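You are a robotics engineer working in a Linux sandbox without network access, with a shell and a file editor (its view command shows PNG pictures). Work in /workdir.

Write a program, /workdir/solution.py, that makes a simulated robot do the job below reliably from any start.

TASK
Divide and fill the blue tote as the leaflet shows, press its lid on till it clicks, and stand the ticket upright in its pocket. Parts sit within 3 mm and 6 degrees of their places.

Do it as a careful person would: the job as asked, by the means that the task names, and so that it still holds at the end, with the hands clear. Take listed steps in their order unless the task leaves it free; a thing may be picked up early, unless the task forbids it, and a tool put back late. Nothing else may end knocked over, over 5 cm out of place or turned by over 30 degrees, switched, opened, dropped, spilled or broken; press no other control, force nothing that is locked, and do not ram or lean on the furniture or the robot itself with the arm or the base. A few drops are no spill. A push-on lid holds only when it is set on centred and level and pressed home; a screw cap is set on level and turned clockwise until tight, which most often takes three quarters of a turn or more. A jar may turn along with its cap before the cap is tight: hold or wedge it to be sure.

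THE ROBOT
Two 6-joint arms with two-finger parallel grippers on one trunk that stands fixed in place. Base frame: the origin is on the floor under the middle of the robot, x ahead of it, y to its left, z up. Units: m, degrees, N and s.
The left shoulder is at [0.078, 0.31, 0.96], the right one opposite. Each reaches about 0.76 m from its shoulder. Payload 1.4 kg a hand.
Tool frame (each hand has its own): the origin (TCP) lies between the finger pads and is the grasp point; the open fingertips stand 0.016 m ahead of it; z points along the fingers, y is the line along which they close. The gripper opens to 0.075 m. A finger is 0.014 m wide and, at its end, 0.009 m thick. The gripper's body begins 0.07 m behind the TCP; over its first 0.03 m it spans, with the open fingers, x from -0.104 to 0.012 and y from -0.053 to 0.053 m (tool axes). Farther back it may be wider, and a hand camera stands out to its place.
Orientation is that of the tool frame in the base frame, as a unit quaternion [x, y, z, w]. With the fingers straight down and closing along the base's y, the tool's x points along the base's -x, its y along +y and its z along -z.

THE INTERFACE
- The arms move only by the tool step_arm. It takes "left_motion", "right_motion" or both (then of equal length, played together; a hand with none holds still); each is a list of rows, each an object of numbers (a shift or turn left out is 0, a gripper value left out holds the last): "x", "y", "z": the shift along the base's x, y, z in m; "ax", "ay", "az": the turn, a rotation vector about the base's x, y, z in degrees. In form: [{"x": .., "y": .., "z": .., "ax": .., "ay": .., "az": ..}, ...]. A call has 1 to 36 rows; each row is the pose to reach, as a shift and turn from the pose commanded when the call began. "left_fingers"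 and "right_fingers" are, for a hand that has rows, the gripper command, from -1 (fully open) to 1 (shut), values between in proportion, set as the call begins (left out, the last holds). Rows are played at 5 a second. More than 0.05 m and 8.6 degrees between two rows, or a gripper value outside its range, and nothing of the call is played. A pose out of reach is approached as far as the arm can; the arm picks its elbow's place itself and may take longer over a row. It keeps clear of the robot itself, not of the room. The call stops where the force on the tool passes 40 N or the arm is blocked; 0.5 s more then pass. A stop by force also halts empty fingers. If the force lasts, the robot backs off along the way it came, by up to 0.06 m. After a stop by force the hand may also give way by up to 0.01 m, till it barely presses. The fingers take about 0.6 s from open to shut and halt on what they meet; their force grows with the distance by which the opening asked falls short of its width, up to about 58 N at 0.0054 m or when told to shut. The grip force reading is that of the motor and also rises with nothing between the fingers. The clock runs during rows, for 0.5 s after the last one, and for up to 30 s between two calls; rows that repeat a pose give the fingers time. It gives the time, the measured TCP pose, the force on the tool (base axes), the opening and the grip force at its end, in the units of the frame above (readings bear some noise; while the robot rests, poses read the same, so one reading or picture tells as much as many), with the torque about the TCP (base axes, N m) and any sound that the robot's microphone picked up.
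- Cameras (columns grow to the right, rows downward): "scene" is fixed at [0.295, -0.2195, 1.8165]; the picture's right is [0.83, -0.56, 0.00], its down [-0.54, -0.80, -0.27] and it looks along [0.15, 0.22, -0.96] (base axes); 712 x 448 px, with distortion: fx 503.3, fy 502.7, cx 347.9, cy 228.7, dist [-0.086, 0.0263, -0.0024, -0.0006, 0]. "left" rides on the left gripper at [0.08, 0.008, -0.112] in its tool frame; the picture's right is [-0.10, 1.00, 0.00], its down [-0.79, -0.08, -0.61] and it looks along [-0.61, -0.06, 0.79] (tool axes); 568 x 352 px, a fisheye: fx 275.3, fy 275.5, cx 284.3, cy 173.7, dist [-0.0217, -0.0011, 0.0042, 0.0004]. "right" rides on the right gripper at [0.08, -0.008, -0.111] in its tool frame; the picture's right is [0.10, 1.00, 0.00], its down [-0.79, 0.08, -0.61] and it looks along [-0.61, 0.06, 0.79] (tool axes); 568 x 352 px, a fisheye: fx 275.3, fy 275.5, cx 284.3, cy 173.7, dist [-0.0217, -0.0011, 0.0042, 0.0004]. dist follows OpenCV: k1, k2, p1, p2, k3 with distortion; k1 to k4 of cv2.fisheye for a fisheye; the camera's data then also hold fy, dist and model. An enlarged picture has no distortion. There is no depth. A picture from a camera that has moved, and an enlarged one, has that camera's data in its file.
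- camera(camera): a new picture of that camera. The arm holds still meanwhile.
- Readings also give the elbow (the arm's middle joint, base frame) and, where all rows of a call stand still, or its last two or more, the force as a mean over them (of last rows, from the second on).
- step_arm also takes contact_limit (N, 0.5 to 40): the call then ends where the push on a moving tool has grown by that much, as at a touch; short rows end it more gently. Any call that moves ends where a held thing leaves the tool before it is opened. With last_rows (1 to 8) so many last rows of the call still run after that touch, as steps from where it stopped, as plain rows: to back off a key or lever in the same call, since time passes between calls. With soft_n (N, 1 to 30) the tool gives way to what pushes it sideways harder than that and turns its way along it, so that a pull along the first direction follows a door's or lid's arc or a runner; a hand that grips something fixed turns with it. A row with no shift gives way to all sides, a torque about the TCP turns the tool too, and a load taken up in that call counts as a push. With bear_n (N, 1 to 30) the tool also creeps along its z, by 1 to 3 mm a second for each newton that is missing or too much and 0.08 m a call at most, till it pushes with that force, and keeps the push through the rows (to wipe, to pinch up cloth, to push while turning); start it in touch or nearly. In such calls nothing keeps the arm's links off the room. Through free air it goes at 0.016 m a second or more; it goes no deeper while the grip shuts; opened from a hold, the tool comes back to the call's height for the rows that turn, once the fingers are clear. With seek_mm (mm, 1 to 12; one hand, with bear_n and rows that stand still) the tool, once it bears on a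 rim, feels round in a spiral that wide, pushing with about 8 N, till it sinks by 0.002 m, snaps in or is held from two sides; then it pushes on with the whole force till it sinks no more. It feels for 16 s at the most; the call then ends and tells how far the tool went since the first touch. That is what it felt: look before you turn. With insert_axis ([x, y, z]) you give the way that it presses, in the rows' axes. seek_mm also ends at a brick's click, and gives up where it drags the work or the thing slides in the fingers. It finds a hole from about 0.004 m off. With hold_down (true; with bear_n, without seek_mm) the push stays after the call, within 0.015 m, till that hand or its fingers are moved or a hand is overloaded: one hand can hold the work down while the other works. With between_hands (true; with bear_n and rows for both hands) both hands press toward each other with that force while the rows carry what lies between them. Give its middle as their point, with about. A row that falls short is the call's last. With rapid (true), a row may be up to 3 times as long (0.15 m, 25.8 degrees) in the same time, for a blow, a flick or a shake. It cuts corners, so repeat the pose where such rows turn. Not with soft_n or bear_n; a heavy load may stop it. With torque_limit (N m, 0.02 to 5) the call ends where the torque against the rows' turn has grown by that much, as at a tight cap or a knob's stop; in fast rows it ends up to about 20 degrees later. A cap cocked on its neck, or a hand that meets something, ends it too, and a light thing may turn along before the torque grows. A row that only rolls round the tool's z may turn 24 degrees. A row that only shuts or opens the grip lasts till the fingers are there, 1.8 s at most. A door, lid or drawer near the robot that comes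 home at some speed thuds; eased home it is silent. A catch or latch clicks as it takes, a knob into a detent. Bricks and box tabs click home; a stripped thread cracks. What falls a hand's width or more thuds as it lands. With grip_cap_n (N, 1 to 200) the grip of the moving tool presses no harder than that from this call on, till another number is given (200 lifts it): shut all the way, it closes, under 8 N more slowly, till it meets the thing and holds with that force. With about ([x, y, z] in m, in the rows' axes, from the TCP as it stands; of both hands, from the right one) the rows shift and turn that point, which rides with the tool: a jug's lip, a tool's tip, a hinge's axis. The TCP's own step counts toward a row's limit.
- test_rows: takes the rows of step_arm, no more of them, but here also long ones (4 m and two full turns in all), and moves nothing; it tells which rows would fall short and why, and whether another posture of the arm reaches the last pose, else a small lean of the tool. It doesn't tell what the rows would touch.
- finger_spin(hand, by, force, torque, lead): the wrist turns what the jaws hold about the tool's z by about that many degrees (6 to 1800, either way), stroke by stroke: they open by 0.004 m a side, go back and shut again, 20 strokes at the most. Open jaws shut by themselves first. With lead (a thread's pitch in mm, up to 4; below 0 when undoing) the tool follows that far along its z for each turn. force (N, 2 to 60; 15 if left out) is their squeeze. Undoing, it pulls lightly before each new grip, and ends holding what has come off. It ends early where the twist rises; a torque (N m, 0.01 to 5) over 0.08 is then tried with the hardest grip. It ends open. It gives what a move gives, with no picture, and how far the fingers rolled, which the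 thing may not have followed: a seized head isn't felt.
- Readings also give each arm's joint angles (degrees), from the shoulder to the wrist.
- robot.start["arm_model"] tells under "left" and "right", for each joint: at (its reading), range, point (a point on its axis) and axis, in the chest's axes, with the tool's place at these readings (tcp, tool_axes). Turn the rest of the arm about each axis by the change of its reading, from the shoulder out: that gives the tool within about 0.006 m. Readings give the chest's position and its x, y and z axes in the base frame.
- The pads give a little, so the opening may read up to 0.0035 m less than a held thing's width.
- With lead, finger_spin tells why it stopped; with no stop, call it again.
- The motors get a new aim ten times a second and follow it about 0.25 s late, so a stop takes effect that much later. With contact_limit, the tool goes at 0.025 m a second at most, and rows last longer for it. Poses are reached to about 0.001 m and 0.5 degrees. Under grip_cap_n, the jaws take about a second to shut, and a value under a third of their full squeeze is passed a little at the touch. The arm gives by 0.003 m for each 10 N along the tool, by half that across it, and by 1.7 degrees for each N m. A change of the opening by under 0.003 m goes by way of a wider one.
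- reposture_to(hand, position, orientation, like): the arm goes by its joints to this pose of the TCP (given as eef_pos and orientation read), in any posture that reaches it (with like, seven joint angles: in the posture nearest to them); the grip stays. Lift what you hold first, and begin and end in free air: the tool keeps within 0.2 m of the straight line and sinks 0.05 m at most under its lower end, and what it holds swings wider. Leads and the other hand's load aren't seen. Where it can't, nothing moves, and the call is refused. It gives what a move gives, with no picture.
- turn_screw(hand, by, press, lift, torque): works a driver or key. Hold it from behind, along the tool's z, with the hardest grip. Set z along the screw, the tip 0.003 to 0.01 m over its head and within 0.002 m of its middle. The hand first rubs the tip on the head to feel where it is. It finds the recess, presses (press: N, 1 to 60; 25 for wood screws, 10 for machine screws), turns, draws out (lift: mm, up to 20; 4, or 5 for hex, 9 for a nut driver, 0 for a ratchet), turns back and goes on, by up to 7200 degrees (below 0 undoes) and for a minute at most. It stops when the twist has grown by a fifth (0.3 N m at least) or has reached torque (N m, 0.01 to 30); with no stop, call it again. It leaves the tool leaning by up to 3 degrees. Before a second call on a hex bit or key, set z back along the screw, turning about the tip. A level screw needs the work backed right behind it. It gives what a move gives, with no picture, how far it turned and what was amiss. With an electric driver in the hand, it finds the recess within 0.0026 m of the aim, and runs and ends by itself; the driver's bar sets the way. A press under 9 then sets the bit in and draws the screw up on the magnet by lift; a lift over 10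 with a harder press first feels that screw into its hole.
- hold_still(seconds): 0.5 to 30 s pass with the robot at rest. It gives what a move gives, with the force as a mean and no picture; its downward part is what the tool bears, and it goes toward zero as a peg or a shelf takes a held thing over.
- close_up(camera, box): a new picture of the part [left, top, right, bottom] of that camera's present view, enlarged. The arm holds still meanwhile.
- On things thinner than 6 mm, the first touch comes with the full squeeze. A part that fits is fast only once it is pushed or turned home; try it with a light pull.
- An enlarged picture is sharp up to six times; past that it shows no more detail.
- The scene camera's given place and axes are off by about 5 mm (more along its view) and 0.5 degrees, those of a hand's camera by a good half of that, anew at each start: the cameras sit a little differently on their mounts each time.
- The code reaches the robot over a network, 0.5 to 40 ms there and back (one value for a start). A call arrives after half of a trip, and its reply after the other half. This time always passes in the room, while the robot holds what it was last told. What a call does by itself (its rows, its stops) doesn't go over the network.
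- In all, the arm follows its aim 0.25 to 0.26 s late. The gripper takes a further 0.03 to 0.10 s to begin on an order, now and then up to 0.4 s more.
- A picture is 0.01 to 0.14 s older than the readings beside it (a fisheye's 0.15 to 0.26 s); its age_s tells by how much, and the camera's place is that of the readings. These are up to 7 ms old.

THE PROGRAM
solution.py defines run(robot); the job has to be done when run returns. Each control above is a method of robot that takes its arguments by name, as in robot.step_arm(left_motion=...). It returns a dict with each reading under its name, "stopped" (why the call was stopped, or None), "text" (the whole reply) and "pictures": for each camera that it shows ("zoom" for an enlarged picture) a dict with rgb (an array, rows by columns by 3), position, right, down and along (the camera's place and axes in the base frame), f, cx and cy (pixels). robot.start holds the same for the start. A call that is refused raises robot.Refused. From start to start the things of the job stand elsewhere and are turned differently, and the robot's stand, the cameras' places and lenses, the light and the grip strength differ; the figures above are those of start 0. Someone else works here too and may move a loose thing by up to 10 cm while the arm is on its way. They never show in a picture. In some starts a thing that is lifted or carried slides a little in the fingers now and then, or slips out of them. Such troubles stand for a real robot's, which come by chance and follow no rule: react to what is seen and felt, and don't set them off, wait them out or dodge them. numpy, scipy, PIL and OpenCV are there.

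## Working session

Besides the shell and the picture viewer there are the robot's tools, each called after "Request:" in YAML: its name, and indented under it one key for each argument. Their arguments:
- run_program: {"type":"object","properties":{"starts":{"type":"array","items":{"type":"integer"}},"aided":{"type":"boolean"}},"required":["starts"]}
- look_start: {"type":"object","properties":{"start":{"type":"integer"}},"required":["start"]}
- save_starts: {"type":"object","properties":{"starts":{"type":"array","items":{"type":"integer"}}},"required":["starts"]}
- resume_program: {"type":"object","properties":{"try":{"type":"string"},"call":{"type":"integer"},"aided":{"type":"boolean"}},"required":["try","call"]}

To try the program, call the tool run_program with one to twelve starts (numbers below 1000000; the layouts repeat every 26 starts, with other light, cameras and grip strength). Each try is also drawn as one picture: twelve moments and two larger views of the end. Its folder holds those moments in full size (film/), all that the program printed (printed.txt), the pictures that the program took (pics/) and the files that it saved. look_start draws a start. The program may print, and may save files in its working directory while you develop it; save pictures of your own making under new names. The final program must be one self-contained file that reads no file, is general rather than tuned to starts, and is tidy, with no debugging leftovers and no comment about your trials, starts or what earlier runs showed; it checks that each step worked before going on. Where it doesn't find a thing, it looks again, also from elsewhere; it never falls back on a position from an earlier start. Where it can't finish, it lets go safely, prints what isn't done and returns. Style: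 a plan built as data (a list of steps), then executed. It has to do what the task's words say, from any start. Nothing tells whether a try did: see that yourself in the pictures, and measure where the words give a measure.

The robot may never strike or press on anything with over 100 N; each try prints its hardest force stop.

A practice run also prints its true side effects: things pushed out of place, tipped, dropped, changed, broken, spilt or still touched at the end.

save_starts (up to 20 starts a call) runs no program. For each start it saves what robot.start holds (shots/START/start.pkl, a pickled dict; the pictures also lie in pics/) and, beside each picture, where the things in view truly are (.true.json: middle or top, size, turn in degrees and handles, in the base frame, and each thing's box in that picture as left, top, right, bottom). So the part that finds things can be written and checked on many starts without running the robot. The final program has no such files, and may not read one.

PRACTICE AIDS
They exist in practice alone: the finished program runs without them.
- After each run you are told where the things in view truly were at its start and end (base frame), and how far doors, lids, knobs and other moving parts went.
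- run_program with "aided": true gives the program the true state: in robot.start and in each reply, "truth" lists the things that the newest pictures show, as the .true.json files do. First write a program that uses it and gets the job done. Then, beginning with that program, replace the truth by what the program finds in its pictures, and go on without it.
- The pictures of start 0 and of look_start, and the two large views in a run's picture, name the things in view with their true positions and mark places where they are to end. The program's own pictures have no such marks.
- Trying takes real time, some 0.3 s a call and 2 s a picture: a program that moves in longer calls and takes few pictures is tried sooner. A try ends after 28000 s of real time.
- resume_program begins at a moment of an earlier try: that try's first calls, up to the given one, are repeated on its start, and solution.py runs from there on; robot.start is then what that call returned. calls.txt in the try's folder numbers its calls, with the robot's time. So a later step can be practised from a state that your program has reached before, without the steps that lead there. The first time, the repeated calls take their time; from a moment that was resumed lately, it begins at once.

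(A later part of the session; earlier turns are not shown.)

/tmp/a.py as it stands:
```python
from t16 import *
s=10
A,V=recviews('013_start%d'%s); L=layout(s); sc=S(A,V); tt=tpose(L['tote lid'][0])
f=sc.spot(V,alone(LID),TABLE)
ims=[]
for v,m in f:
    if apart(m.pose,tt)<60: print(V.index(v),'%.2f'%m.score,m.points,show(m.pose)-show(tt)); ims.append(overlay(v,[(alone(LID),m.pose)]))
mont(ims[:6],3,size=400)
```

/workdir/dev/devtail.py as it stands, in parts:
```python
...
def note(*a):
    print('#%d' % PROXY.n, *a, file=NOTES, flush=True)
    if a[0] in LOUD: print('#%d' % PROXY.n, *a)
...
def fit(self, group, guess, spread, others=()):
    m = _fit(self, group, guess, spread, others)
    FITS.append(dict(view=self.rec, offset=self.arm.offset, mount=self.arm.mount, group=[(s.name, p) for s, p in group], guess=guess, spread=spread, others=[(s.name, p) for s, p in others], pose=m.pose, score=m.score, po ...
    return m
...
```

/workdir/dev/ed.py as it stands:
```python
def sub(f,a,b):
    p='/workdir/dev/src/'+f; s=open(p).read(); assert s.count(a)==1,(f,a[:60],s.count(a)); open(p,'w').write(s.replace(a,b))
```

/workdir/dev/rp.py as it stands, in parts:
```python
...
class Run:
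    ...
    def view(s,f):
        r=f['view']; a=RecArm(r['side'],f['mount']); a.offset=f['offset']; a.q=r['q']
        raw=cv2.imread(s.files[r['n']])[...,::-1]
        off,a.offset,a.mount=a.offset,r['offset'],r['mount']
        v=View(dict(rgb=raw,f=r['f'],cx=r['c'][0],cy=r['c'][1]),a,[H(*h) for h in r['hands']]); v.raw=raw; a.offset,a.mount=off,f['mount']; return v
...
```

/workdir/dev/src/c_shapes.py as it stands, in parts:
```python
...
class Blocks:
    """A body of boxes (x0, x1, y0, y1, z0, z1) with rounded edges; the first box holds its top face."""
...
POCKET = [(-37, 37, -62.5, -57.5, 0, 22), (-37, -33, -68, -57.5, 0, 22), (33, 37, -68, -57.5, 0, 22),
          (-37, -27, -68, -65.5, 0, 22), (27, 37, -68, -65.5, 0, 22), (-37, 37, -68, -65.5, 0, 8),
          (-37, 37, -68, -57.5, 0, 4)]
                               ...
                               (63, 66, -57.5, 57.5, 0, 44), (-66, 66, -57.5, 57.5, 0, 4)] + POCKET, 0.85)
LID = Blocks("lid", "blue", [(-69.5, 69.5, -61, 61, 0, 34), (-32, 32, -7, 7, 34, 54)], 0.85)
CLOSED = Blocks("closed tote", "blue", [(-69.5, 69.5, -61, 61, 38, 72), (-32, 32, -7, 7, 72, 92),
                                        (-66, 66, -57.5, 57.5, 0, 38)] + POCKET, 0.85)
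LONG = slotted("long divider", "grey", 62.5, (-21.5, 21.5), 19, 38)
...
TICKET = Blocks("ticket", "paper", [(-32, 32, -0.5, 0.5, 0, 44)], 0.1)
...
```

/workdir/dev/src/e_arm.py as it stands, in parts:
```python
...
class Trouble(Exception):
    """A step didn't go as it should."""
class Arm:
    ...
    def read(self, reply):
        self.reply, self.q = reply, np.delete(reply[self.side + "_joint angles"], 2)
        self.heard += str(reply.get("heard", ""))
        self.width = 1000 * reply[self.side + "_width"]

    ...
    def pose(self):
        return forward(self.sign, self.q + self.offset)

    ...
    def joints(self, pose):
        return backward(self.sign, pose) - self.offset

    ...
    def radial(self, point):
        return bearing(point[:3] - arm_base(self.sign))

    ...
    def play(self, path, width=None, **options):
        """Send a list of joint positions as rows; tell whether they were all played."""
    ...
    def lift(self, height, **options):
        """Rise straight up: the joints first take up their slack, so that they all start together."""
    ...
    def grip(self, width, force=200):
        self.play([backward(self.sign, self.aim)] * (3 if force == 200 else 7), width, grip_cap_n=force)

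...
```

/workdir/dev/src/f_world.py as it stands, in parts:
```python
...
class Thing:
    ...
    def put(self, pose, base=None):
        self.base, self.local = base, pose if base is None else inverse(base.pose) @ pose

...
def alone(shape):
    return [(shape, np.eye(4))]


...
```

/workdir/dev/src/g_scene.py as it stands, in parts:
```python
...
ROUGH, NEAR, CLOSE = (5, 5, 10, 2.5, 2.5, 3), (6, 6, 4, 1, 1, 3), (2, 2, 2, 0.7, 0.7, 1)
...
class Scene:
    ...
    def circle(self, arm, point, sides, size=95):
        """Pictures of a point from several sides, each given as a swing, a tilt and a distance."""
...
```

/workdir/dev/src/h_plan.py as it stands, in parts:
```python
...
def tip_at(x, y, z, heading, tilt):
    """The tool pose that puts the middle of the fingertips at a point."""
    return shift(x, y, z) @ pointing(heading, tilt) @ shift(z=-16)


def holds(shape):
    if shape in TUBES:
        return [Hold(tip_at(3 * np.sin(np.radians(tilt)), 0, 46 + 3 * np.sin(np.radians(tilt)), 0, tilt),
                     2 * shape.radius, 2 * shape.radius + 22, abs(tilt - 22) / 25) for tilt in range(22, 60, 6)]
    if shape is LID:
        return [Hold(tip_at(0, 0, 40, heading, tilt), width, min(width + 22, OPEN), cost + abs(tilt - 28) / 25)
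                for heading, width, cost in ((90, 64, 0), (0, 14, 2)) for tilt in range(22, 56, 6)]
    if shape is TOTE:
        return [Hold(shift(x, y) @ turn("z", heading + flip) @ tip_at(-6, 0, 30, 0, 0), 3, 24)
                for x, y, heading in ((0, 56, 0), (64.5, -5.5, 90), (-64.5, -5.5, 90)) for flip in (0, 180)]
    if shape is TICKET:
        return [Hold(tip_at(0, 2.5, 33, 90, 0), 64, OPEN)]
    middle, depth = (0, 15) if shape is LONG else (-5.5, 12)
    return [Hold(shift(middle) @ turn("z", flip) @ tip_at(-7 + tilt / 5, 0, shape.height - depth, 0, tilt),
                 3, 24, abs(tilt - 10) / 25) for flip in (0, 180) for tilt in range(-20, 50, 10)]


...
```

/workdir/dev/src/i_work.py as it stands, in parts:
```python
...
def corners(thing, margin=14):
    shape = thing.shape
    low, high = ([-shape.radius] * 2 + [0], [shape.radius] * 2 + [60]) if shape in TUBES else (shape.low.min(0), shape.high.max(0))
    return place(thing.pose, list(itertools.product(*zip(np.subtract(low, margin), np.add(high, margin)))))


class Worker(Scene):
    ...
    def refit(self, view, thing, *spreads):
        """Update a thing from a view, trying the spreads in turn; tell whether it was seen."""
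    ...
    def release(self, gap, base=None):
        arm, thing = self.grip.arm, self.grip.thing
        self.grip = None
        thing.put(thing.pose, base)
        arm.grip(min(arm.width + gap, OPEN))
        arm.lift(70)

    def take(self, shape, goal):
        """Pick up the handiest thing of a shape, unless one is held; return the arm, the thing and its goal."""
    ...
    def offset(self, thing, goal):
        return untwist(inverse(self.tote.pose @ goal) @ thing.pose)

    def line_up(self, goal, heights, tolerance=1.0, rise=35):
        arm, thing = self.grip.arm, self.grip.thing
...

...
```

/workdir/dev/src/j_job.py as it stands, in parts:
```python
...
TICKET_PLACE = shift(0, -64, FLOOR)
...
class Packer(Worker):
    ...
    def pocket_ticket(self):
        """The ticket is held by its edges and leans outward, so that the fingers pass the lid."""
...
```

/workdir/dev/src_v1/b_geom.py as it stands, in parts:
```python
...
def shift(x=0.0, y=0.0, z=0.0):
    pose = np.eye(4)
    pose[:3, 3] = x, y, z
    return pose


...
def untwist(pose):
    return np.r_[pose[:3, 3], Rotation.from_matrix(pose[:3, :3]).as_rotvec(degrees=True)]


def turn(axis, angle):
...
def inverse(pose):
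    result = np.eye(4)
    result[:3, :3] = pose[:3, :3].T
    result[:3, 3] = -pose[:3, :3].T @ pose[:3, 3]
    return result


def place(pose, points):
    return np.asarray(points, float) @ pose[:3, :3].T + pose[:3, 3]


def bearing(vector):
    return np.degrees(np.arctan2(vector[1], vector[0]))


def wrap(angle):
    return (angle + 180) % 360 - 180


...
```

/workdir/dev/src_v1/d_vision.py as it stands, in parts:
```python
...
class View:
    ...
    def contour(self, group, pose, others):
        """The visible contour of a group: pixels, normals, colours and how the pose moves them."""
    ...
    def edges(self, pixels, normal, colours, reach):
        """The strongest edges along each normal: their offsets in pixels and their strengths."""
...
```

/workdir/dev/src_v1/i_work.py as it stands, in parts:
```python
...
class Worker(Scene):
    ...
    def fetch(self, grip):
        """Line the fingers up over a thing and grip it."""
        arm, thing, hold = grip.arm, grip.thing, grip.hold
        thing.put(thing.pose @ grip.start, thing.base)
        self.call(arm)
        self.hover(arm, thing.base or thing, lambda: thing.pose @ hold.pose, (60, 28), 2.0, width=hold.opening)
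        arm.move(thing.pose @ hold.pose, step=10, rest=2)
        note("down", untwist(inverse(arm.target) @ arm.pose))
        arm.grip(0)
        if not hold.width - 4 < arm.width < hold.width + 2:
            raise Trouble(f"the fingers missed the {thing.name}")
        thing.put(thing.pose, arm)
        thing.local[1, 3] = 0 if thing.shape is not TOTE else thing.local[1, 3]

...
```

```bash
cd /workdir/dev; cat src/i_work* src/j_job*
```

```text
# ---------------------------------------------------------------- handling things

SURE = {TOTE: 0.6, CLOSED: 0.5, LID: 0.6, RACK: 0.45, LONG: 0.5, SHORT: 0.5, TICKET: 0.35, SLEEVE: 0.35, FERRULE: 0.35, SPACER: 0.35}
IN_HAND = (2, 1, 2, 1, 2, 1), (5, 2, 6, 2, 8, 2)


def corners(thing, margin=14):
    shape = thing.shape
    low, high = ([-shape.radius] * 2 + [0], [shape.radius] * 2 + [60]) if shape in TUBES else (shape.low.min(0), shape.high.max(0))
    return place(thing.pose, list(itertools.product(*zip(np.subtract(low, margin), np.add(high, margin)))))


class Worker(Scene):
    """Picks things up and sets them down, looking before each touch."""
    grip = None

    def refit(self, view, thing, *spreads):
        """Update a thing from a view, trying the spreads in turn; tell whether it was seen."""
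        for spread in spreads:
            match = view.fit(self.group(thing), thing.pose, spread, self.others(thing))
            if match.score > SURE[thing.shape] and match.points > 60:
                thing.put(match.pose, thing.base)
                return True
        return False

    def find(self, arm, thing):
        """Look for a standing thing that isn't where it was, from one side after another."""
        floor = MAT if thing is self.tote else RACK_FLOOR if thing is self.rack else TABLE
        apart_from = [other for other in self.things if other is not thing and other.base is None]
        for side in ALL_ROUND:
            views = self.circle(arm, thing.position, [side], 170)
            area = thing.position[:2] + [[-200], [200]]
            for _, match in self.spot(views, self.group(thing), floor, area, [(other.shape, other.pose) for other in apart_from]):
                if match.score > max(SURE[thing.shape], 0.45) + 0.05 and all(apart(match.pose, other.pose) > 25 for other in apart_from):
                    ways = symmetries(LID if thing is self.tote else thing.shape)
                    same = min(ways, key=lambda way: abs(untwist(inverse(thing.pose) @ match.pose @ way)[5]))
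                    note("FOUND", thing.name, untwist(inverse(thing.pose) @ match.pose @ same))
                    thing.put(match.pose @ same if thing is self.tote else levelled(match.pose @ same, floor))
                    return
        raise Trouble(f"the {thing.name} can't be found")

    def hover(self, arm, stand, target, heights, tolerance, held=None, width=None, rise=35):
        """Bring the tool to `target(height)`, which depends on `stand`, till the camera sees it there."""
        stage = 0
        for _ in range(8):
            arm.settle(arm.within_reach(target(heights[stage])), rise, width=width if stage or held else 0)
            view = self.view(arm, np.vstack([corners(thing) for thing in (stand, held) if thing]))
            if held and not (self.grip.is_firm() and (self.refit(view, held, *IN_HAND) or stage)):
                raise Trouble(f"the {held.name} isn't seen in the fingers")
            if not self.refit(view, stand, NEAR):
                self.find(arm, stand)
                stage = 0
                continue
            point = held.local if held else shift(z=16)
            wanted, reached = arm.within_reach(target(heights[stage])) @ point, arm.pose @ point
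            error, off = untwist(inverse(wanted) @ reached), apart(wanted, reached)
            note("hover", stand.name, error)
            if stage and off < tolerance and np.abs(error[3:]).max() < 1.5 * tolerance:
                return
            stage = int(off < 15)
        if not stage or off > 2 * tolerance + 1:
            raise Trouble(f"the hand doesn't come to rest over the {stand.name}")

    def fetch(self, grip):
        """Line the fingers up over a thing and grip it."""
        arm, thing, hold = grip.arm, grip.thing, grip.hold
        thing.put(thing.pose @ grip.start, thing.base)
        self.call(arm)
        planned = thing.pose
        self.hover(arm, thing.base or thing, lambda z: shift(z=z) @ thing.pose @ hold.pose, (60, 28), 2.0, width=hold.opening)
        if apart(thing.pose, planned) > 25:
            raise Trouble(f"the {thing.name} has been moved")
        arm.move(thing.pose @ hold.pose, step=10, rest=2)
        note("down", untwist(inverse(arm.target) @ arm.pose))
        arm.grip(0, 15 if thing.shape is TICKET else 200)
        note("width", arm.width)
        if not grip.is_firm():
            arm.grip(hold.opening)
            arm.lift(70)
            raise Trouble(f"the fingers missed the {thing.name}")
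        thing.put(thing.pose, arm)
        thing.local[1, 3] = 0 if thing is not self.tote else thing.local[1, 3]
        self.grip = grip

    def release(self, gap, base=None):
        arm, thing = self.grip.arm, self.grip.thing
        self.grip = None
        thing.put(thing.pose, base)
        arm.grip(min(arm.width + gap, OPEN))
        arm.lift(70)

    def take(self, shape, goal):
        """Pick up the handiest thing of a shape, unless one is held; return the arm, the thing and its goal."""
        if not self.grip:
            loose = [thing for thing in self.things if thing.shape is shape and not thing.in_place]
            loose = [thing for thing in loose if thing.base is self.tote] or loose
            grips = [best_grip(self.arms, thing, self.tote.pose @ goal, self.others(thing)) for thing in loose]
            grip = min(grips, key=lambda grip: grip.cost)
            if grip.cost == np.inf:
                self.relay(min(loose, key=lambda thing: thing.position[0]), goal)
                return self.take(shape, goal)
            note("TAKE", shape.name, grip.arm.side, round(180 - tilt_of(grip.hold.pose)), round(grip.cost, 1))
            racked = grip.thing.base is self.rack
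            self.fetch(grip)
            if racked:
                self.draw_rack()
            grip.arm.lift(85)
        return self.grip.arm, self.grip.thing, goal @ self.grip.end

    def draw_rack(self):
        """Draw the rack a little nearer by the gripped divider, if the next one is hard to reach."""
        arm, rack, home = self.grip.arm, self.rack, self.rack_home
        parts = [part for part in self.things if part.base is rack and part.shape is not TICKET]
        if not parts:
            return
        part = min(parts, key=lambda part: part.local[1, 3])
        radial = arm.radial(home[:, 3])
        sense = np.sign(wrap(bearing(home[:, 1]) - radial))
        places = [rack.pose] + [shift(*-way * turn("z", radial)[:3, 0]) @ home @ turn("z", sense * angle)
                                for way, angle in ((12, 8), (20, 13), (30, 17))]
        costs = [min(hold.cost + effort(arm, pose @ part.local @ hold.pose, hold.opening, []) for hold in holds(part.shape))
                 for pose in places]
        choice = int(np.argmin(np.maximum(costs, 2.4)))
        if choice:
            note("DRAW", costs)
            in_hand = inverse(arm.pose) @ rack.pose
            arm.move(shift(z=-2) @ levelled(places[choice], rack.position[2]) @ inverse(levelled(rack.pose, rack.position[2])) @ arm.target,
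                     step=5, rest=2)
            note("DRAW", untwist(inverse(places[choice]) @ arm.pose @ in_hand))
            rack.put(levelled(arm.pose @ in_hand, RACK_FLOOR))

    def relay(self, thing, goal, later=()):
        """Set a thing that no grip takes to its goal on the nearest free spot from which one does."""
        others = self.others(thing)
        standing_about = np.array([other.position for other in self.things if other.base is None])
        spots = [standing(x, y, TABLE, bearing(thing.pose[:, 0]))
                 for x in np.arange(self.tote.position[0], min(thing.position[0], standing_about[:, 0].max()), 20)
                 for y in np.arange(standing_about[:, 1].min(), standing_about[:, 1].max(), 20)]
        rim = thing.shape.top_edge()[0] * [1, 1, 0.2]
        for spot in sorted(spots, key=lambda spot: apart(spot, thing.pose))[:300]:
            room = min(shape.distance(place(inverse(pose) @ spot, rim)).min() for shape, pose in others)
            if room > 25 and (thing is self.lid or apart(spot, self.tote.pose) > 160):
                grip = best_grip(self.arms, thing, spot, others)
                if grip.cost < np.inf and best_grip(self.arms, Thing(thing.shape, spot), self.tote.pose @ goal, others + list(later)).cost < 5.5:
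                    note("RELAY", thing.name, thing.position, spot[:3, 3], grip.arm.side, round(180 - tilt_of(grip.hold.pose)))
                    self.fetch(grip)
                    grip.arm.lift(85)
                    return self.set_down(spot @ grip.end)
        raise Trouble(f"the {thing.name} is out of reach")

    def set_down(self, spot):
        """Stand the held thing on the table."""
        arm, thing = self.grip.arm, self.grip.thing
        arm.settle(shift(z=40) @ spot @ inverse(thing.local), 45)
        self.refit(self.view(arm, corners(thing)), thing, *IN_HAND)
        arm.settle(shift(z=20) @ spot @ inverse(thing.local), 30)
        arm.move(shift(z=-3) @ spot @ inverse(thing.local), step=7, rest=2)
        self.release(18)
        thing.put(levelled(thing.pose, TABLE))

    def offset(self, thing, goal):
        return untwist(inverse(self.tote.pose @ goal) @ thing.pose)

    def line_up(self, goal, heights, tolerance=1.0, rise=35):
        arm, thing = self.grip.arm, self.grip.thing
        self.hover(arm, self.tote, lambda z: self.tote.pose @ goal @ shift(z=z) @ inverse(thing.local), heights, tolerance, thing, rise=rise)

    def lower(self, goal, path):
        """Lower the held thing along (x, y, z) steps from its goal; tell the height that it got to."""
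        arm, thing = self.grip.arm, self.grip.thing
        poses = [self.tote.pose @ goal @ shift(*step) @ inverse(thing.local) for step in path]
        arm.target = poses[-1]
        arm.play([arm.joints(pose) for pose in poses + poses[-1:] * 2])
        note("lower", path[-1][2], self.offset(thing, goal), arm.reply[arm.side + "_ft_force"])
        return self.offset(thing, goal)[2]

    def slide_in(self, mouth, bias, heights, rise=35):
        """A plate comes down a little to one end of its slot and slides along till that end drops in too."""
        outward = (inverse(self.tote.pose @ mouth) @ turn("z", self.grip.arm.radial(self.tote.position)))[:2, :2]
        along, inward = np.array([np.sign(outward[0] @ [1, -1]), 0]), np.array([0, -outward[1, 0]])
        slide = (-1.2, 0, 5), (-1.2, 0.5, 0.5), (0.3, 1, -0.5), (1.8, 1, -1.5), (1.8, 0.5, -5), (0.6, 0, -8)
        self.line_up(mouth @ shift(*(bias - 1.2) * along), heights, rise=rise)
        return self.lower(mouth, [(*(bias + x) * along + y * inward, z) for x, y, z in slide])


# ---------------------------------------------------------------- the steps of the job

BIASES = 0, -0.6, 0.6, -1.2, 1.2, 0
FLOOR, RIB_TOP = 4.0, 41.0
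LID_PLACE = shift(z=38)
TICKET_PLACE = shift(0, -64, FLOOR)
POCKET_MOUTH = shift(0, -64.2, 22) @ turn("x", 8)


class Packer(Worker):
    """Each step does its part of the job and checks it, or raises Trouble."""

    def face_tote(self):
        """Turn the empty tote on its spot till the left hand can put in all that the rack holds."""
        arm, tote = self.left, self.tote

        def cost(yaw):
            pose = standing(*tote.position, yaw)
            goals = {SHORT: standing(0, 0, FLOOR, 90), TICKET: POCKET_MOUTH}
            return abs(wrap(yaw - bearing(tote.pose[:, 0]))) / 180 + sum(
                min(best_grip([arm], Thing(shape, part.pose), pose @ goals[shape], [(CLOSED, pose)] * (shape is TICKET)).cost, 9)
                for part in self.things if (shape := part.shape) in goals)

        yaw = min(arm.radial(tote.position) + np.array([-15, 165]), key=cost)
        note("YAW", bearing(tote.pose[:, 0]), yaw, [cost(y) for y in arm.radial(tote.position) + np.array([-15, 165])])
        for _ in range(5):
            angle = wrap(yaw - bearing(tote.pose[:, 0]))
            if abs(angle) < 12:
                return
            self.turn_tote(arm, angle)
        raise Trouble("the tote doesn't turn")

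    def turn_tote(self, arm, angle):
        """Turn the tote by its wall, as far towards the angle as the wrist goes."""
        tote = self.tote

        def sweep(hold):
            poses = [levelled(tote.pose, tote.position[2]) @ turn("z", part) @ hold.pose
                     for part in np.linspace(0, angle, int(abs(angle) / 6) + 2)]
            return list(itertools.takewhile(lambda pose: min(arm.margin(pose), arm.margin(shift(z=25) @ pose)) > 3, poses))

        hold = max(holds(TOTE), key=lambda hold: len(sweep(hold)) - effort(arm, tote.pose @ hold.pose, hold.opening, self.others(tote)))
        self.fetch(Grip(0, arm, tote, hold, np.eye(4), np.eye(4)))
        poses = sweep(hold)
        arm.lift(20)
        arm.play([arm.joints(shift(z=24) @ pose) for pose in poses])
        arm.move(shift(z=-3) @ poses[-1], step=9, rest=2)
        self.release(14)
        if not self.refit(self.view(arm, corners(tote)), tote, ROUGH):
            self.find(arm, tote)

    def ready_lid(self):
        """Bring the lid nearer now if the filled tote would stand in the hand's way."""
        filled = [(Blocks("filled tote", "any", [(-62, 62, -54, 54, 0, 64)], 0), self.tote.pose)]
        others = [(shape, pose) for shape, pose in self.others(self.lid) if shape not in TUBES]
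        if best_grip(self.arms, self.lid, self.tote.pose @ LID_PLACE, others + filled).cost == np.inf:
            self.relay(self.lid, LID_PLACE, filled)

    def inspect(self, arm, thing, goal, spread):
        """Look at a thing that was put into the tote; return its offset from its goal."""
        view = self.view(arm, corners(self.tote))
        thing.put(self.tote.pose @ goal, self.tote)
        seen = self.refit(view, self.tote, NEAR), self.refit(view, thing, spread)
        note("PLACED", thing.name, seen, place(inverse(self.tote.pose), thing.position), self.offset(thing, goal))
        return self.offset(thing, goal)

    def slot_divider(self, shape, goal):
        arm, thing, goal = self.take(shape, goal)
        for bias in BIASES:
            if self.slide_in(goal @ shift(z=RIB_TOP - FLOOR), bias, (24, 11)) < -1.5:
                height = self.lower(goal, [(0, 0, z) for z in (23, 17, 11, 5, -1, -3)])
                if height < 9:
                    break
            arm.lift(54 - self.offset(thing, goal)[2])
        else:
            raise Trouble(f"the {thing.name} doesn't go into its slots")
        if height > 1:
            self.lower(goal, [(0, 0, -4 - height)])
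        self.release(8, self.tote)
        self.inspect(arm, thing, goal, (0.7, 0.7, 4, 2, 3, 0.5))
        thing.put(self.tote.pose @ goal, self.tote)
        thing.in_place = True

    def stand_tube(self, shape, goal):
        arm, thing, goal = self.take(shape, goal)
        for _ in range(5):
            self.line_up(goal, (74, 49))
            if self.lower(goal, [(0, 0, z) for z in (42, 35, 28)]) < 33.5:
                break
            arm.lift(30)
        else:
            raise Trouble(f"the {thing.name} doesn't go into its cell")
        self.lower(goal, [(0, 0, z) for z in (21, 14, 7, 2, -1.5)])
        self.release(9, self.tote)
        off = np.hypot(*self.inspect(arm, thing, goal, (3, 3, 0.5, 0.3, 0.3, 0.01))[:2])
        thing.tries += 1
        if shape is not SLEEVE and off > 2.0 + 0.3 * thing.tries:
            raise Trouble(f"the {thing.name} stands {off:.1f} mm off its place")
        thing.in_place = True

    def close_tote(self):
        """Set the lid on, then press on the middle of its handle till it snaps."""
        arm, lid, goal = self.take(LID, LID_PLACE)
        for _ in range(5):
            self.line_up(goal, (43, 15))
            if self.lower(goal, [(0, 0, z) for z in (10, 7, 4, 1, -3)]) < 3.5:
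                break
            arm.lift(25)
        else:
            raise Trouble("the lid doesn't go over the rim")
        self.release(20, self.tote)
        self.tote.shape = CLOSED
        self.things = [thing for thing in self.things if thing.base is not self.tote]

        def handle(z=0):
            return shift(*place(self.tote.pose, [0, 0, 92 + z])) @ tip_at(0, 0, 0, arm.radial(self.tote.position), 10)

        self.hover(arm, self.tote, handle, (40, 15), 1.5, width=0)
        arm.move(handle(), step=5, rest=2)
        for depth in range(30, 140, 12):
            snapped = "snap" in arm.heard
            arm.play([arm.pressing(handle(), depth)] * 3)
            note("press", depth, (arm.pose - handle())[:3, 3], arm.reply[arm.side + "_ft_force"])
            if snapped or arm.reply[arm.side + "_ft_force"][2] > 30:
                break
        arm.play([arm.joints(handle())] * 2)
        arm.lift(60)
        if "snap" not in arm.heard:
            raise Trouble("the lid didn't click")

    def pocket_ticket(self):
        """The ticket is held by its edges and leans outward, so that the fingers pass the lid."""
        arm, ticket, mouth = self.take(TICKET, POCKET_MOUTH)
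        for bias in BIASES:
            if self.slide_in(mouth, bias, (60, 11), 60) < -3.5:
                break
            arm.lift(30)
        else:
            raise Trouble("the ticket doesn't go into the pocket")
        self.lower(mouth, [(0, 0, -13)])
        self.release(20, self.tote)
        ticket.put(self.tote.pose @ TICKET_PLACE, self.tote)
        side = np.sign(wrap(bearing(self.tote.pose[:, 1]) - arm.radial(ticket.position)))
        for view in self.circle(arm, ticket.position, [(60 * side, 20, 230), (35 * side, 30, 230), (80 * side, 30, 200)]):
            note("PLACED", self.refit(view, self.tote, NEAR), self.refit(view, ticket, (1, 1.5, 4, 5, 2, 1)), self.offset(ticket, TICKET_PLACE),
                 [t["tilt"] for t in view.truth or [] if "ticket" in t["name"]])
```

```bash
cd /workdir/dev; cat devtail.py; echo ------; cat x13.py; echo ------; cat rp.py; echo -----; cat dv.py; echo ----; cat mont.py; echo ----; cat a.py; cat ed.py; ls /workdir /workdir/tries 2>/dev/null
```

```text
# ---------------------------------------------------------------- development only
import pickle, time, traceback
np.set_printoptions(suppress=True, linewidth=200, precision=1)
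SHAPES = {s.name: s for s in (TOTE, CLOSED, LID, RACK, LONG, SHORT, TICKET) + TUBES}
class Proxy:
    def __init__(self, robot): self.robot, self.start, self.Refused, self.n, self.last, self.calls = robot, robot.start, robot.Refused, 0, robot.start, []
    def __getattr__(self, name):
        def call(**k):
            r = getattr(self.robot, name)(**k); self.n += 1
            if name != 'close_up':
                self.last = r; self.calls.append((self.n, {a: b for a, b in r.items() if a not in ('pictures', 'truth')}))
                tail = r['text'].split('\n')[0]
                if r['stopped'] or 'commanded pose now' in r['text'] or any(w in r['text'] for w in ('click', 'thud', 'heard', 'sound')):
                    print('  #%d' % self.n, r['stopped'], [l[:150] for l in r['text'].split('\n') if any(w in l for w in ('click', 'thud', 'heard', 'sound', 'short'))])
            else: self.truth = r.get('truth')
            return r
        return call
FITS = []
NOTES = open('notes.txt', 'w')
def note(*a):
    print('#%d' % PROXY.n, *a, file=NOTES, flush=True)
    if a[0] in LOUD: print('#%d' % PROXY.n, *a)
LOUD = ('LID', 'PRESS', 'TROUBLE')
_init, _fit = View.__init__, View.fit
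def init(self, picture, arm, hands):
    _init(self, picture, arm, hands); self.n = PROXY.n; self.truth = PROXY.truth
    self.rec = dict(n=self.n, side=arm.side, q=arm.q, f=self.focal, c=self.centre, hands=[(h.width, h.pose) for h in hands], truth=self.truth, offset=arm.offset, mount=arm.mount)
def fit(self, group, guess, spread, others=()):
    m = _fit(self, group, guess, spread, others)
    FITS.append(dict(view=self.rec, offset=self.arm.offset, mount=self.arm.mount, group=[(s.name, p) for s, p in group], guess=guess, spread=spread, others=[(s.name, p) for s, p in others], pose=m.pose, score=m.score, points=m.points, info=m.information, last=self.n == PROXY.n))
    return m
View.__init__, View.fit = init, fit
def save(w, extra=None):
    ix = lambda b: None if b is None else b.side if isinstance(b, Arm) else w.things.index(b)
    pickle.dump(dict(arms=[{k: v for k, v in a.__dict__.items() if k not in ('robot', 'reply', 'lens')} for a in w.arms], lens=[{k: v for k, v in a.lens.items() if k != 'rgb'} for a in w.arms],
                     things=[(t.name, t.local, ix(t.base)) for t in w.things], extra=extra, n=PROXY.n), open('state%03d.pkl' % PROXY.n, 'wb'))
def restore(cls, robot, path):
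    d = pickle.load(open(path, 'rb')); w = cls.__new__(cls); w.arms = []
    for a, lens in zip(d['arms'], d['lens']):
        arm = Arm.__new__(Arm); arm.__dict__.update(a); arm.robot, arm.lens, arm.reply = robot, lens, robot.start; w.arms.append(arm)
    w.left, w.right = w.arms; w.things = []
    for n, local, _ in d['things']: t = Thing(SHAPES[n], local); w.things.append(t)
    for t, (_, _, b) in zip(w.things, d['things']): t.base = None if b is None else getattr(w, b) if isinstance(b, str) else w.things[b]
    w.tote, w.lid, w.rack = [[t for t in w.things if t.shape is s][0] for s in (TOTE, LID, RACK)]; PROXY.n = d['n']
    return w, d['extra']
def run(robot):
    global PROXY
    PROXY = Proxy(robot); t0 = time.time()
    try: main(PROXY)
    except Exception: traceback.print_exc(limit=-3, file=__import__('sys').stdout)
    finally: pickle.dump((FITS, PROXY.calls), open('log.pkl', 'wb')); print('calls', PROXY.n, 'time', PROXY.last['time'])
------
LOUD=('TROUBLE','YAW','PLACED','lower','TAKE','width','FOUND','RELAY')
def main(robot):
    w=Packer(robot); w.survey()
    try: w.face_tote()
    except Trouble as t: note('TROUBLE',t); w.face_tote()
    w.ready_lid(); w.close_tote(); w.pocket_ticket(); w.park(w.left); w.park(w.right)
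------
from dv import *
SH={s.name:s for s in (TOTE,CLOSED,LID,RACK,LONG,SHORT,TICKET)+TUBES}
NM={'tote':'blue tote','lid':'tote lid','long divider':'long divider','short divider':'short divider','ticket':'batch ticket','red sleeve':'anodised grip sleeve','chrome ferrule':'grooved chrome ferrule','black tube':'blacked spacer tube'}
class H:
    def __init__(s,w,p): s.width,s.pose=w,p
class Run:
    def __init__(s,name):
        s.dir=sorted(glob.glob('/workdir/runs/%s*'%name))[-1]; s.fits,c=pickle.load(open(s.dir+'/log.pkl','rb')); s.calls=dict(c)
        first=min(s.calls); zs=[n for n in range(first-3,max(max(s.calls),s.fits[-1]['view']['n'])+9) if n not in s.calls and (n>first or any(f['view']['n']==n for f in s.fits))]; s.files=dict(zip(zs,sorted(glob.glob(s.dir+'/pics/*zoom.png'))))
        for f in s.fits: f['n']=f['view']['n']; f['G']=[(SH[n],p) for n,p in f['group']]; f['O']=[(SH[n],p) for n,p in f['others']]; f['name']=f['group'][0][0] if len(f['group'])==1 else 'rack'
    def view(s,f):
        r=f['view']; a=RecArm(r['side'],f['mount']); a.offset=f['offset']; a.q=r['q']
        raw=cv2.imread(s.files[r['n']])[...,::-1]
        off,a.offset,a.mount=a.offset,r['offset'],r['mount']
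        v=View(dict(rgb=raw,f=r['f'],cx=r['c'][0],cy=r['c'][1]),a,[H(*h) for h in r['hands']]); v.raw=raw; a.offset,a.mount=off,f['mount']; return v
    def at(s,n): return [f for f in s.fits if f['n']==n]
    def pic(s,n,k=1,last=9):
        F=s.at(n)[-last:]; v=s.view(F[0]); im=overlay(v,[],k)
        for j,f in enumerate(F):
            for u in v.contour(f['G'],f['pose'],f['O'])[0]: cv2.circle(im,tuple(np.round(((u+.5)*k-.5)*8).astype(int)),6,[(0,255,0),(0,255,255),(0,0,255)][j%3],-1,cv2.LINE_AA,3)
        return im
    def table(s,a=0,b=9999):
        for f in s.fits:
            if a<=f['n']<=b and f['last']: print(f['n'],f['view']['side'][0],f['name'],'%.2f'%f['score'],f['points'],np.round(untwist(inverse(f['guess'])@f['pose']),1))
    def truth(s,n,name): return [(np.round(np.array(t['centre'])*1e3).astype(int).tolist(),t['yaw']) for t in s.at(n)[0]['view']['truth'] or [] if t['name']==NM[name]]
    def show(s,ns,cols=3,size=None,k=1): mont([s.pic(n,k) if s.at(n) else cv2.imread(s.files[n]) for n in ns],cols,size,labels=ns)
-----
from core import *
from mont import mont
from lay import layout
MOUNT={'left':twist([79.9,7.7,-111.5,-28.43,-31.34,91.76]),'right':twist([80.2,-7.9,-111.5,-30.58,-27.72,81.10])}
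def q6(r,h): q=r[h+'_joint angles']; return np.array([q[0],q[1],q[3],q[4],q[5],q[6]])
class FakeArm:
    def __init__(s,r,h): s.sign=1 if h=='left' else -1; s.q=q6(r,h); s.width=r[h+'_width']*1e3; s.mount=MOUNT[h]; s.offset=np.zeros(6)
    def eye_at(s,q): return forward(s.sign,q+s.offset)@s.mount
    @property
    def pose(s): return forward(s.sign,s.q+s.offset)
def oldviews(run):
    log=pickle.load(open(f'/workdir/runs/{run}/log.pkl','rb')); V={}
    for i,(n,k,r) in enumerate(log):
        if 'left_eef_pos' in r: last=r
        if n=='close_up' and k['camera']!='scene':
            a=FakeArm(last,k['camera']); V[i]=View(r['pictures']['zoom'],a,[a]); V[i].raw=r['pictures']['zoom']['rgb']; V[i].truth=r.get('truth')
    names=sorted(int(f.split('/')[-1][:3]) for f in glob.glob(f'/workdir/runs/{run}/pics/*zoom.png'))
    return dict(zip(names,V.values()))
def overlay(v,items,k=1,mask=True,others=()):
    im=np.ascontiguousarray(getattr(v,'raw',v.rgb).astype(np.uint8)[...,::-1])
    if mask: im[cv2.morphologyEx(v.free,cv2.MORPH_GRADIENT,np.ones((2,2),np.uint8))>0]=(255,0,255)
    im=cv2.resize(im,None,fx=k,fy=k,interpolation=cv2.INTER_CUBIC)
    for j,(g,T) in enumerate(items):
        for u in v.contour(g,T,others)[0]: cv2.circle(im,tuple(np.round(((u+.5)*k-.5)*8).astype(int)),6,[(0,255,0),(0,255,255),(0,0,255)][j%3],-1,cv2.LINE_AA,3)
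    return im
def one(s): return [(s,np.eye(4))]
def tpose(t):
    T=standing(t['centre'][0]*1e3,t['centre'][1]*1e3,t['foot_top_z'][0]*1e3,t['yaw'])
    return T@shift(y=5.5) if t['name']=='blue tote' else T
def show(T): return np.r_[T[:3,3],untwist(turn('z',-bearing(T[:,0]))@T)[3:5],bearing(T[:,0])]
def ortho(v,T,axis,val,ra,rb,s=8,gamma=0.7,grid=5):
    import v0
    return v0.ortho(dict(rgb=v.raw,f=v.focal,cx=v.centre[0],cy=v.centre[1]),(lambda M:(M.__setitem__((slice(0,3),3),M[:3,3]/1e3),M)[1])(inverse(v.eye)@T),axis,val,ra,rb,s,gamma,grid)
class RecArm:
    def __init__(s,side,mount): s.side=side; s.sign=1 if side=='left' else -1; s.mount=s.nominal_mount=mount; s.offset=np.zeros(6)
    def eye_at(s,q): return forward(s.sign,q+s.offset)@s.mount
    @property
    def pose(s): return forward(s.sign,s.q+s.offset)
def recviews(run):
    log=pickle.load(open(f'/workdir/runs/{run}/log.pkl','rb')); A={}; V=[]
    for r in log:
        a=A.setdefault(r['side'],RecArm(r['side'],r['mount'])); a.q=r['q']; a.width=r['width']; p=dict(r['pic']); p['rgb']=cv2.imdecode(p['rgb'],1)
        v=View(p,a,[a]); v.raw=p['rgb']; v.tag=r['tag']; v.rec=r; V.append(v)
    return A,V
----
import sys,cv2,numpy as np
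def mont(ims,cols=3,size=None,out='/tmp/m.png',labels=None):
    h=max(i.shape[0] for i in ims); w=max(i.shape[1] for i in ims)
    o=[]
    for k,i in enumerate(ims):
        c=np.zeros((h,w,3),np.uint8); c[:i.shape[0],:i.shape[1]]=i
        if size: c=cv2.resize(c,None,fx=size/w,fy=size/w,interpolation=cv2.INTER_AREA if size<w else cv2.INTER_CUBIC)
        if labels: cv2.putText(c,str(labels[k]),(4,16),0,0.55,(0,255,255),1)
        o.append(c)
    while len(o)%cols: o.append(o[0]*0)
    cv2.imwrite(out,np.vstack([np.hstack(o[i:i+cols]) for i in range(0,len(o),cols)]))
if __name__=='__main__':
    f=sys.argv[3:]
    mont([cv2.imread(x) for x in f],int(sys.argv[1]),int(sys.argv[2]) or None,labels=[x.split('/')[-1] for x in f])
----
from rp import *
C=[]
for run in ('021_start14','019_start14','022_start14','022_start12','020_start0','019_start3'):
    r=Run(run)
    for f in r.fits:
        if f['name']=='lid' and f['score']>0.75 and f['last'] and f['points']>250: C.append((r.view(f),f['pose'],f['O']))
C=C[::2]; print(len(C))
def score(hx=69.5,hy=61,h=34,gx=32,gy=7,gz=54,bev=0.85):
    L=Blocks('lid','blue',[(-hx,hx,-hy,hy,0,h),(-gx,gx,-gy,gy,h,gz)],bev); s=[]
    for v,P,O in C:
        m=v.fit(alone(L),P,(1,1,1.5,.5,.5,.5),O); px,nm,col,sl,dp=v.contour(alone(L),m.pose,O); off,st=v.edges(px,nm,col,5); mm=off*dp[:,None]/v.focal
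        s.append((st/(1+(mm/0.3)**2)).max(1).mean())
    return np.mean(s)
for k,vals in dict(h=(31,32,33,34,35),gz=(52,53,54,55),hy=(60.5,61,61.5),bev=(.4,.85,1.5,2.2),gx=(31.5,32,32.5),gy=(6.5,7,7.5)).items(): print(k,[(x,round(score(**{k:x}),3)) for x in vals])
def sub(f,a,b):
    p='/workdir/dev/src/'+f; s=open(p).read(); assert s.count(a)==1,(f,a[:60],s.count(a)); open(p,'w').write(s.replace(a,b))
/workdir:
dev
pics
runs
shots
solution.py
start0
```

```bash
cd /workdir/dev; ls ../runs; ls ../runs/022_start14 ../pics; cat ../shots/14/pics/000_scene.true.json | head -c 3500; cat core.py | head -20
```

```text
003_start0
004_start18
005_start18
006_start18
006_start2
007_start14
008_start14
009_start14
010_start2
011_start14
011_start18
012_start13
012_start23
013_start0
013_start1
013_start10
013_start13
013_start23
013_start5
014_start2
015_start2
016_start2
017_start2
018_start3
018_start7
019_start14
019_start3
020_start0
020_start14
021_start12
021_start14
022_start12
022_start14
../pics:

../runs/022_start14:
calls.txt
film
film.png
log.pkl
notes.txt
pics
printed.txt
solution.py
{"time_s": 0.0, "things": [{"name": "blue tote", "centre": [0.372, -0.007, 0.765], "size": [0.132, 0.126, 0.044], "yaw": 89.0, "tilt": 0, "foot_top_z": [0.743, 0.787], "box": [265, 270, 354, 327]}, {"name": "long divider", "centre": [0.372, 0.239, 0.765], "size": [0.125, 0.003, 0.038], "yaw": -87.0, "tilt": 0, "foot_top_z": [0.746, 0.784], "box": [271, 243, 289, 275]}, {"name": "short divider", "centre": [0.448, 0.243, 0.765], "size": [0.108, 0.003, 0.038], "yaw": -87.0, "tilt": 0, "foot_top_z": [0.746, 0.784], "box": [307, 241, 324, 270]}, {"name": "long divider", "centre": [0.41, 0.241, 0.765], "size": [0.125, 0.003, 0.038], "yaw": -87.0, "tilt": 0, "foot_top_z": [0.746, 0.784], "box":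 [289, 241, 308, 273]}, {"name": "short divider", "centre": [0.486, 0.245, 0.765], "size": [0.108, 0.003, 0.038], "yaw": -87.0, "tilt": 0, "foot_top_z": [0.746, 0.784], "box": [324, 239, 343, 269]}, {"name": "blacked spacer tube", "centre": [0.311, 0.14, 0.77], "size": [0.025, 0.025, 0.06], "yaw": -178.0, "tilt": 0, "foot_top_z": [0.74, 0.8], "box": [251, 255, 266, 290]}, {"name": "blacked spacer tube", "centre": [0.364, -0.26, 0.77], "size": [0.025, 0.025, 0.06], "yaw": 132.0, "tilt": 0, "foot_top_z": [0.74, 0.8], "box": [346, 334, 367, 388]}, {"name": "blacked spacer tube", "centre": [0.569, -0.312, 0.77], "size": [0.025, 0.025, 0.06], "yaw": 119.0, "tilt": 0, "foot_top_z": [0.74, 0.8], "box": [514, 329, 539, 382]}, {"name": "grooved chrome ferrule", "centre": [0.657, -0.237, 0.77], "size": [0.03, 0.03, 0.06], "yaw": -59.0, "tilt": 0, "foot_top_z": [0.74, 0.8], "box": [536, 300, 560, 348]}, {"name": "grooved chrome ferrule", "centre": [0.305, -0.162, 0.77], "size": [0.03, 0.03, 0.06], "yaw": 143.0, "tilt": 0, "foot_top_z": [0.74, 0.8], "box": [279, 312, 303, 362]}, {"name": "grooved chrome ferrule", "centre": [0.438, -0.3, 0.77], "size": [0.03, 0.03, 0.06], "yaw": 68.0, "tilt": 0, "foot_top_z": [0.74, 0.8], "box": [413, 338, 441, 395]}, {"name": "anodised grip sleeve", "centre": [0.481, -0.363, 0.77], "size": [0.036, 0.036, 0.06], "yaw": -178.0, "tilt": 0, "foot_top_z": [0.74, 0.8], "box": [469, 354, 506, 417]}, {"name": "anodised grip sleeve", "centre": [0.537, -0.14, 0.77], "size": [0.036, 0.036, 0.06], "yaw": 5.0, "tilt": 0, "foot_top_z": [0.74, 0.8], "box": [427, 288, 453, 334]}, {"name": "anodised grip sleeve", "centre": [0.366, -0.17, 0.77], "size": [0.036, 0.036, 0.06], "yaw": 155.0, "tilt": 0, "foot_top_z": [0.74, 0.8], "box": [323, 308, 350, 359]}, {"name": "batch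 ticket", "centre": [0.334, 0.238, 0.768], "size": [0.064, 0.001, 0.044], "yaw": -87.0, "tilt": 0, "foot_top_z": [0.746, 0.79], "box": [258, 244, 265, 269]}, {"name": "tote lid", "centre": [0.544, -0.01, 0.767], "size": [0.139, 0.122, 0.054], "yaw": -90.0, "tilt": 0, "foot_top_z": [0.74, 0.794], "box": [361, 266, 460, 320]}]}import glob,pickle,sys
for f in sorted(glob.glob('/workdir/dev/src/[a-y]_*.py')): exec(compile(open(f).read(),f,'exec'))
np.set_printoptions(suppress=True,linewidth=200,precision=2)
```

View /workdir/start0/pics/000_scene.png

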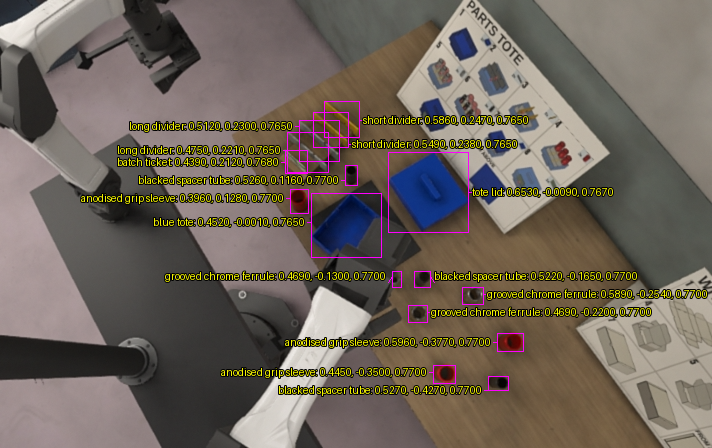

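```bash
cd /workdir/dev; cat > a2.py <<'E'
from rp import *
import time
C=[]
for run in ('021_start14','019_start14','022_start14','022_start12','020_start0','019_start3'):
    r=Run(run)
    for f in r.fits:
        if f['name']=='lid' and f['score']>0.75 and f['last'] and f['points']>250: C.append((r.view(f),f['pose'],f['O']))
C=C[::2]; print(len(C))
def score(hx=69.5,hy=61,h=34,gx=32,gy=7,gz=54,bev=0.85):
    L=Blocks('lid','blue',[(-hx,hx,-hy,hy,0,h),(-gx,gx,-gy,gy,h,gz)],bev); s=[]
    for v,P,O in C:
        m=v.fit(alone(L),P,(1,1,1.5,.5,.5,.5),O); px,nm,col,sl,dp=v.contour(alone(L),m.pose,O); off,st=v.edges(px,nm,col,5); mm=off*dp[:,None]/v.focal
        s.append((st/(1+(mm/0.3)**2)).max(1).mean())
    return np.mean(s)
p=dict(hx=69.5,hy=61,h=32.3,gx=32,gy=7,gz=54,bev=1.2); st=dict(hy=.3,h=.5,gx=.4,gy=.3,gz=.5,bev=.3)
best=score(**p); t0=time.time()
for it in range(4):
    for k in st:
        for s in (1,-1):
            imp=False
            while True:
                q=dict(p); q[k]+=s*st[k]; v=score(**q)
                if v>best+2e-4: p,best,imp=q,v,True
                else: break
            if imp: break
    print(p,best,time.time()-t0,flush=True)
    if time.time()-t0>400: break
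E
python3 a2.py
```

```text
18
{'hx': 69.5, 'hy': 61, 'h': 32.3, 'gx': 32, 'gy': 7, 'gz': 53.5, 'bev': 1.2} 0.6256037149872286 29.170254468917847
{'hx': 69.5, 'hy': 61, 'h': 32.3, 'gx': 32, 'gy': 6.1000000000000005, 'gz': 53.5, 'bev': 1.2} 0.6328132048807029 75.4265787601471
{'hx': 69.5, 'hy': 61, 'h': 32.3, 'gx': 32, 'gy': 6.1000000000000005, 'gz': 53.5, 'bev': 1.2} 0.6328132048807029 103.8713583946228
{'hx': 69.5, 'hy': 61, 'h': 32.3, 'gx': 32, 'gy': 6.1000000000000005, 'gz': 53.5, 'bev': 1.2} 0.6328132048807029 132.82611227035522
```

```bash
cd /workdir/dev; cat > e1.py <<'E'
from ed import sub
sub('c_shapes.py','''[(-69.5, 69.5, -61, 61, 0, 34), (-32, 32, -7, 7, 34, 54)], 0.85)''','''[(-69.5, 69.5, -61, 61, 0, 32.2), (-32, 32, -6, 6, 32.2, 54)], 1.2)''')
sub('c_shapes.py','''[(-69.5, 69.5, -61, 61, 38, 72), (-32, 32, -7, 7, 72, 92),
                                        (-66, 66, -57.5, 57.5, 0, 38)] + POCKET, 0.85)''','''[(-69.5, 69.5, -61, 61, 38, 70.2), (-32, 32, -6, 6, 70.2, 92),
                                        (-66, 66, -57.5, 57.5, 0, 38)] + POCKET, 1.1)''')
sub('h_plan.py','((90, 64, 0), (0, 14, 2))','((90, 64, 0), (0, 12, 2))')
sub('h_plan.py','tip_at(0, 2.5, 33, 90, 0)','tip_at(0, 2.0, 29, 90, 0)')
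sub('i_work.py','arm.grip(0, 15 if thing.shape is TICKET else 200)','arm.grip(0)')
sub('i_work.py','self.tote.pose @ goal @ shift(z=z) @ inverse(thing.local), heights','self.tote.pose @ shift(z=z) @ goal @ inverse(thing.local), heights')
sub('i_work.py','''    def lower(self, goal, path):
        """Lower the held thing along (x, y, z) steps from its goal; tell the height that it got to."""
        arm, thing = self.grip.arm, self.grip.thing
        poses = [self.tote.pose @ goal @ shift(*step) @ inverse(thing.local) for step in path]
        arm.target = poses[-1]
        arm.play([arm.joints(pose) for pose in poses + poses[-1:] * 2])
        note(''','''    def guide(self, poses):
        """Lead the held thing through poses in the tote's frame."""
        arm, thing = self.grip.arm, self.grip.thing
        poses = [self.tote.pose @ pose @ inverse(thing.local) for pose in poses]
        arm.target = poses[-1]
        arm.play([arm.joints(pose) for pose in poses + poses[-1:] * 2])

    def lower(self, goal, path):
        """Lower the held thing along (x, y, z) steps from its goal; tell the height that it got to."""
        arm, thing = self.grip.arm, self.grip.thing
        self.guide([goal @ shift(*step) for step in path])
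        note(''')
s=open('src/j_job.py').read()
i=s.index('    def pocket_ticket')
s=s[:i]+'''    def pocket_ticket(self):
        """The ticket is held by its edges and leans outward, so that the fingers pass the lid.

        One corner goes in through the pocket's open front, follows its back to the end, and the other drops in.
        """
        arm, ticket, _ = self.take(TICKET, POCKET_MOUTH)
        side = -np.sign(np.cos(np.radians(bearing(self.tote.pose[:, 0]) - arm.radial(ticket.position))))

        def cornered(x, y, z, roll, lean=10):
            return shift(side * x, y, z) @ turn("x", lean) @ turn("y", side * roll) @ shift(-32 * side) @ self.grip.end

        def go(*way):
            self.guide([cornered(*point) for point in np.linspace(*way, 4)[1:]])
            at = inverse(self.tote.pose) @ ticket.pose @ inverse(self.grip.end)
            note("go", way[-1], place(at, [[32 * side, 0, 0], [-32 * side, 0, 0]]).ravel(), untwist(at)[3:], arm.reply[arm.side + "_ft_force"])
            return place(at, [[32 * side, 0, 0], [-32 * side, 0, 0]])

        way = (18, -68.5, 29, 10, 10), (18, -68.5, 16.5, 10, 10), (20, -59.5, 16.5, 10, 10), (35, -60.5, 16.5, 10, 10), (35, -61, 16, 0, 10), (32.5, -62, 9, 0, 7)
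        for _ in range(4):
            self.line_up(cornered(*way[0]), (50, 0), 1.3, 55)
            note("go", untwist(ticket.local))
            for leg in zip(way, way[1:]):
                ends = go(*leg)
            self.view(arm, corners(ticket))
            if ends[:, 2].max() < 16 and ends[:, 1].min() > -66.5:
                break
            arm.lift(30)
        else:
            raise Trouble("the ticket doesn't go into the pocket")
        self.release(20, self.tote)
        ticket.put(self.tote.pose @ TICKET_PLACE, self.tote)
        side = np.sign(wrap(bearing(self.tote.pose[:, 1]) - arm.radial(ticket.position)))
        for view in self.circle(arm, ticket.position, [(60 * side, 20, 230), (35 * side, 30, 230), (80 * side, 30, 200)]):
            note("PLACED", self.refit(view, self.tote, NEAR), self.refit(view, ticket, (1, 1.5, 4, 5, 2, 1)), self.offset(ticket, TICKET_PLACE),
                 [t["tilt"] for t in view.truth or [] if "ticket" in t["name"]])
'''
open('src/j_job.py','w').write(s)
E
python3 e1.py; sed -i "s/'lower',/'go',/" x13.py; sh build.sh x13.py
```

```text
1284 solution.py
```

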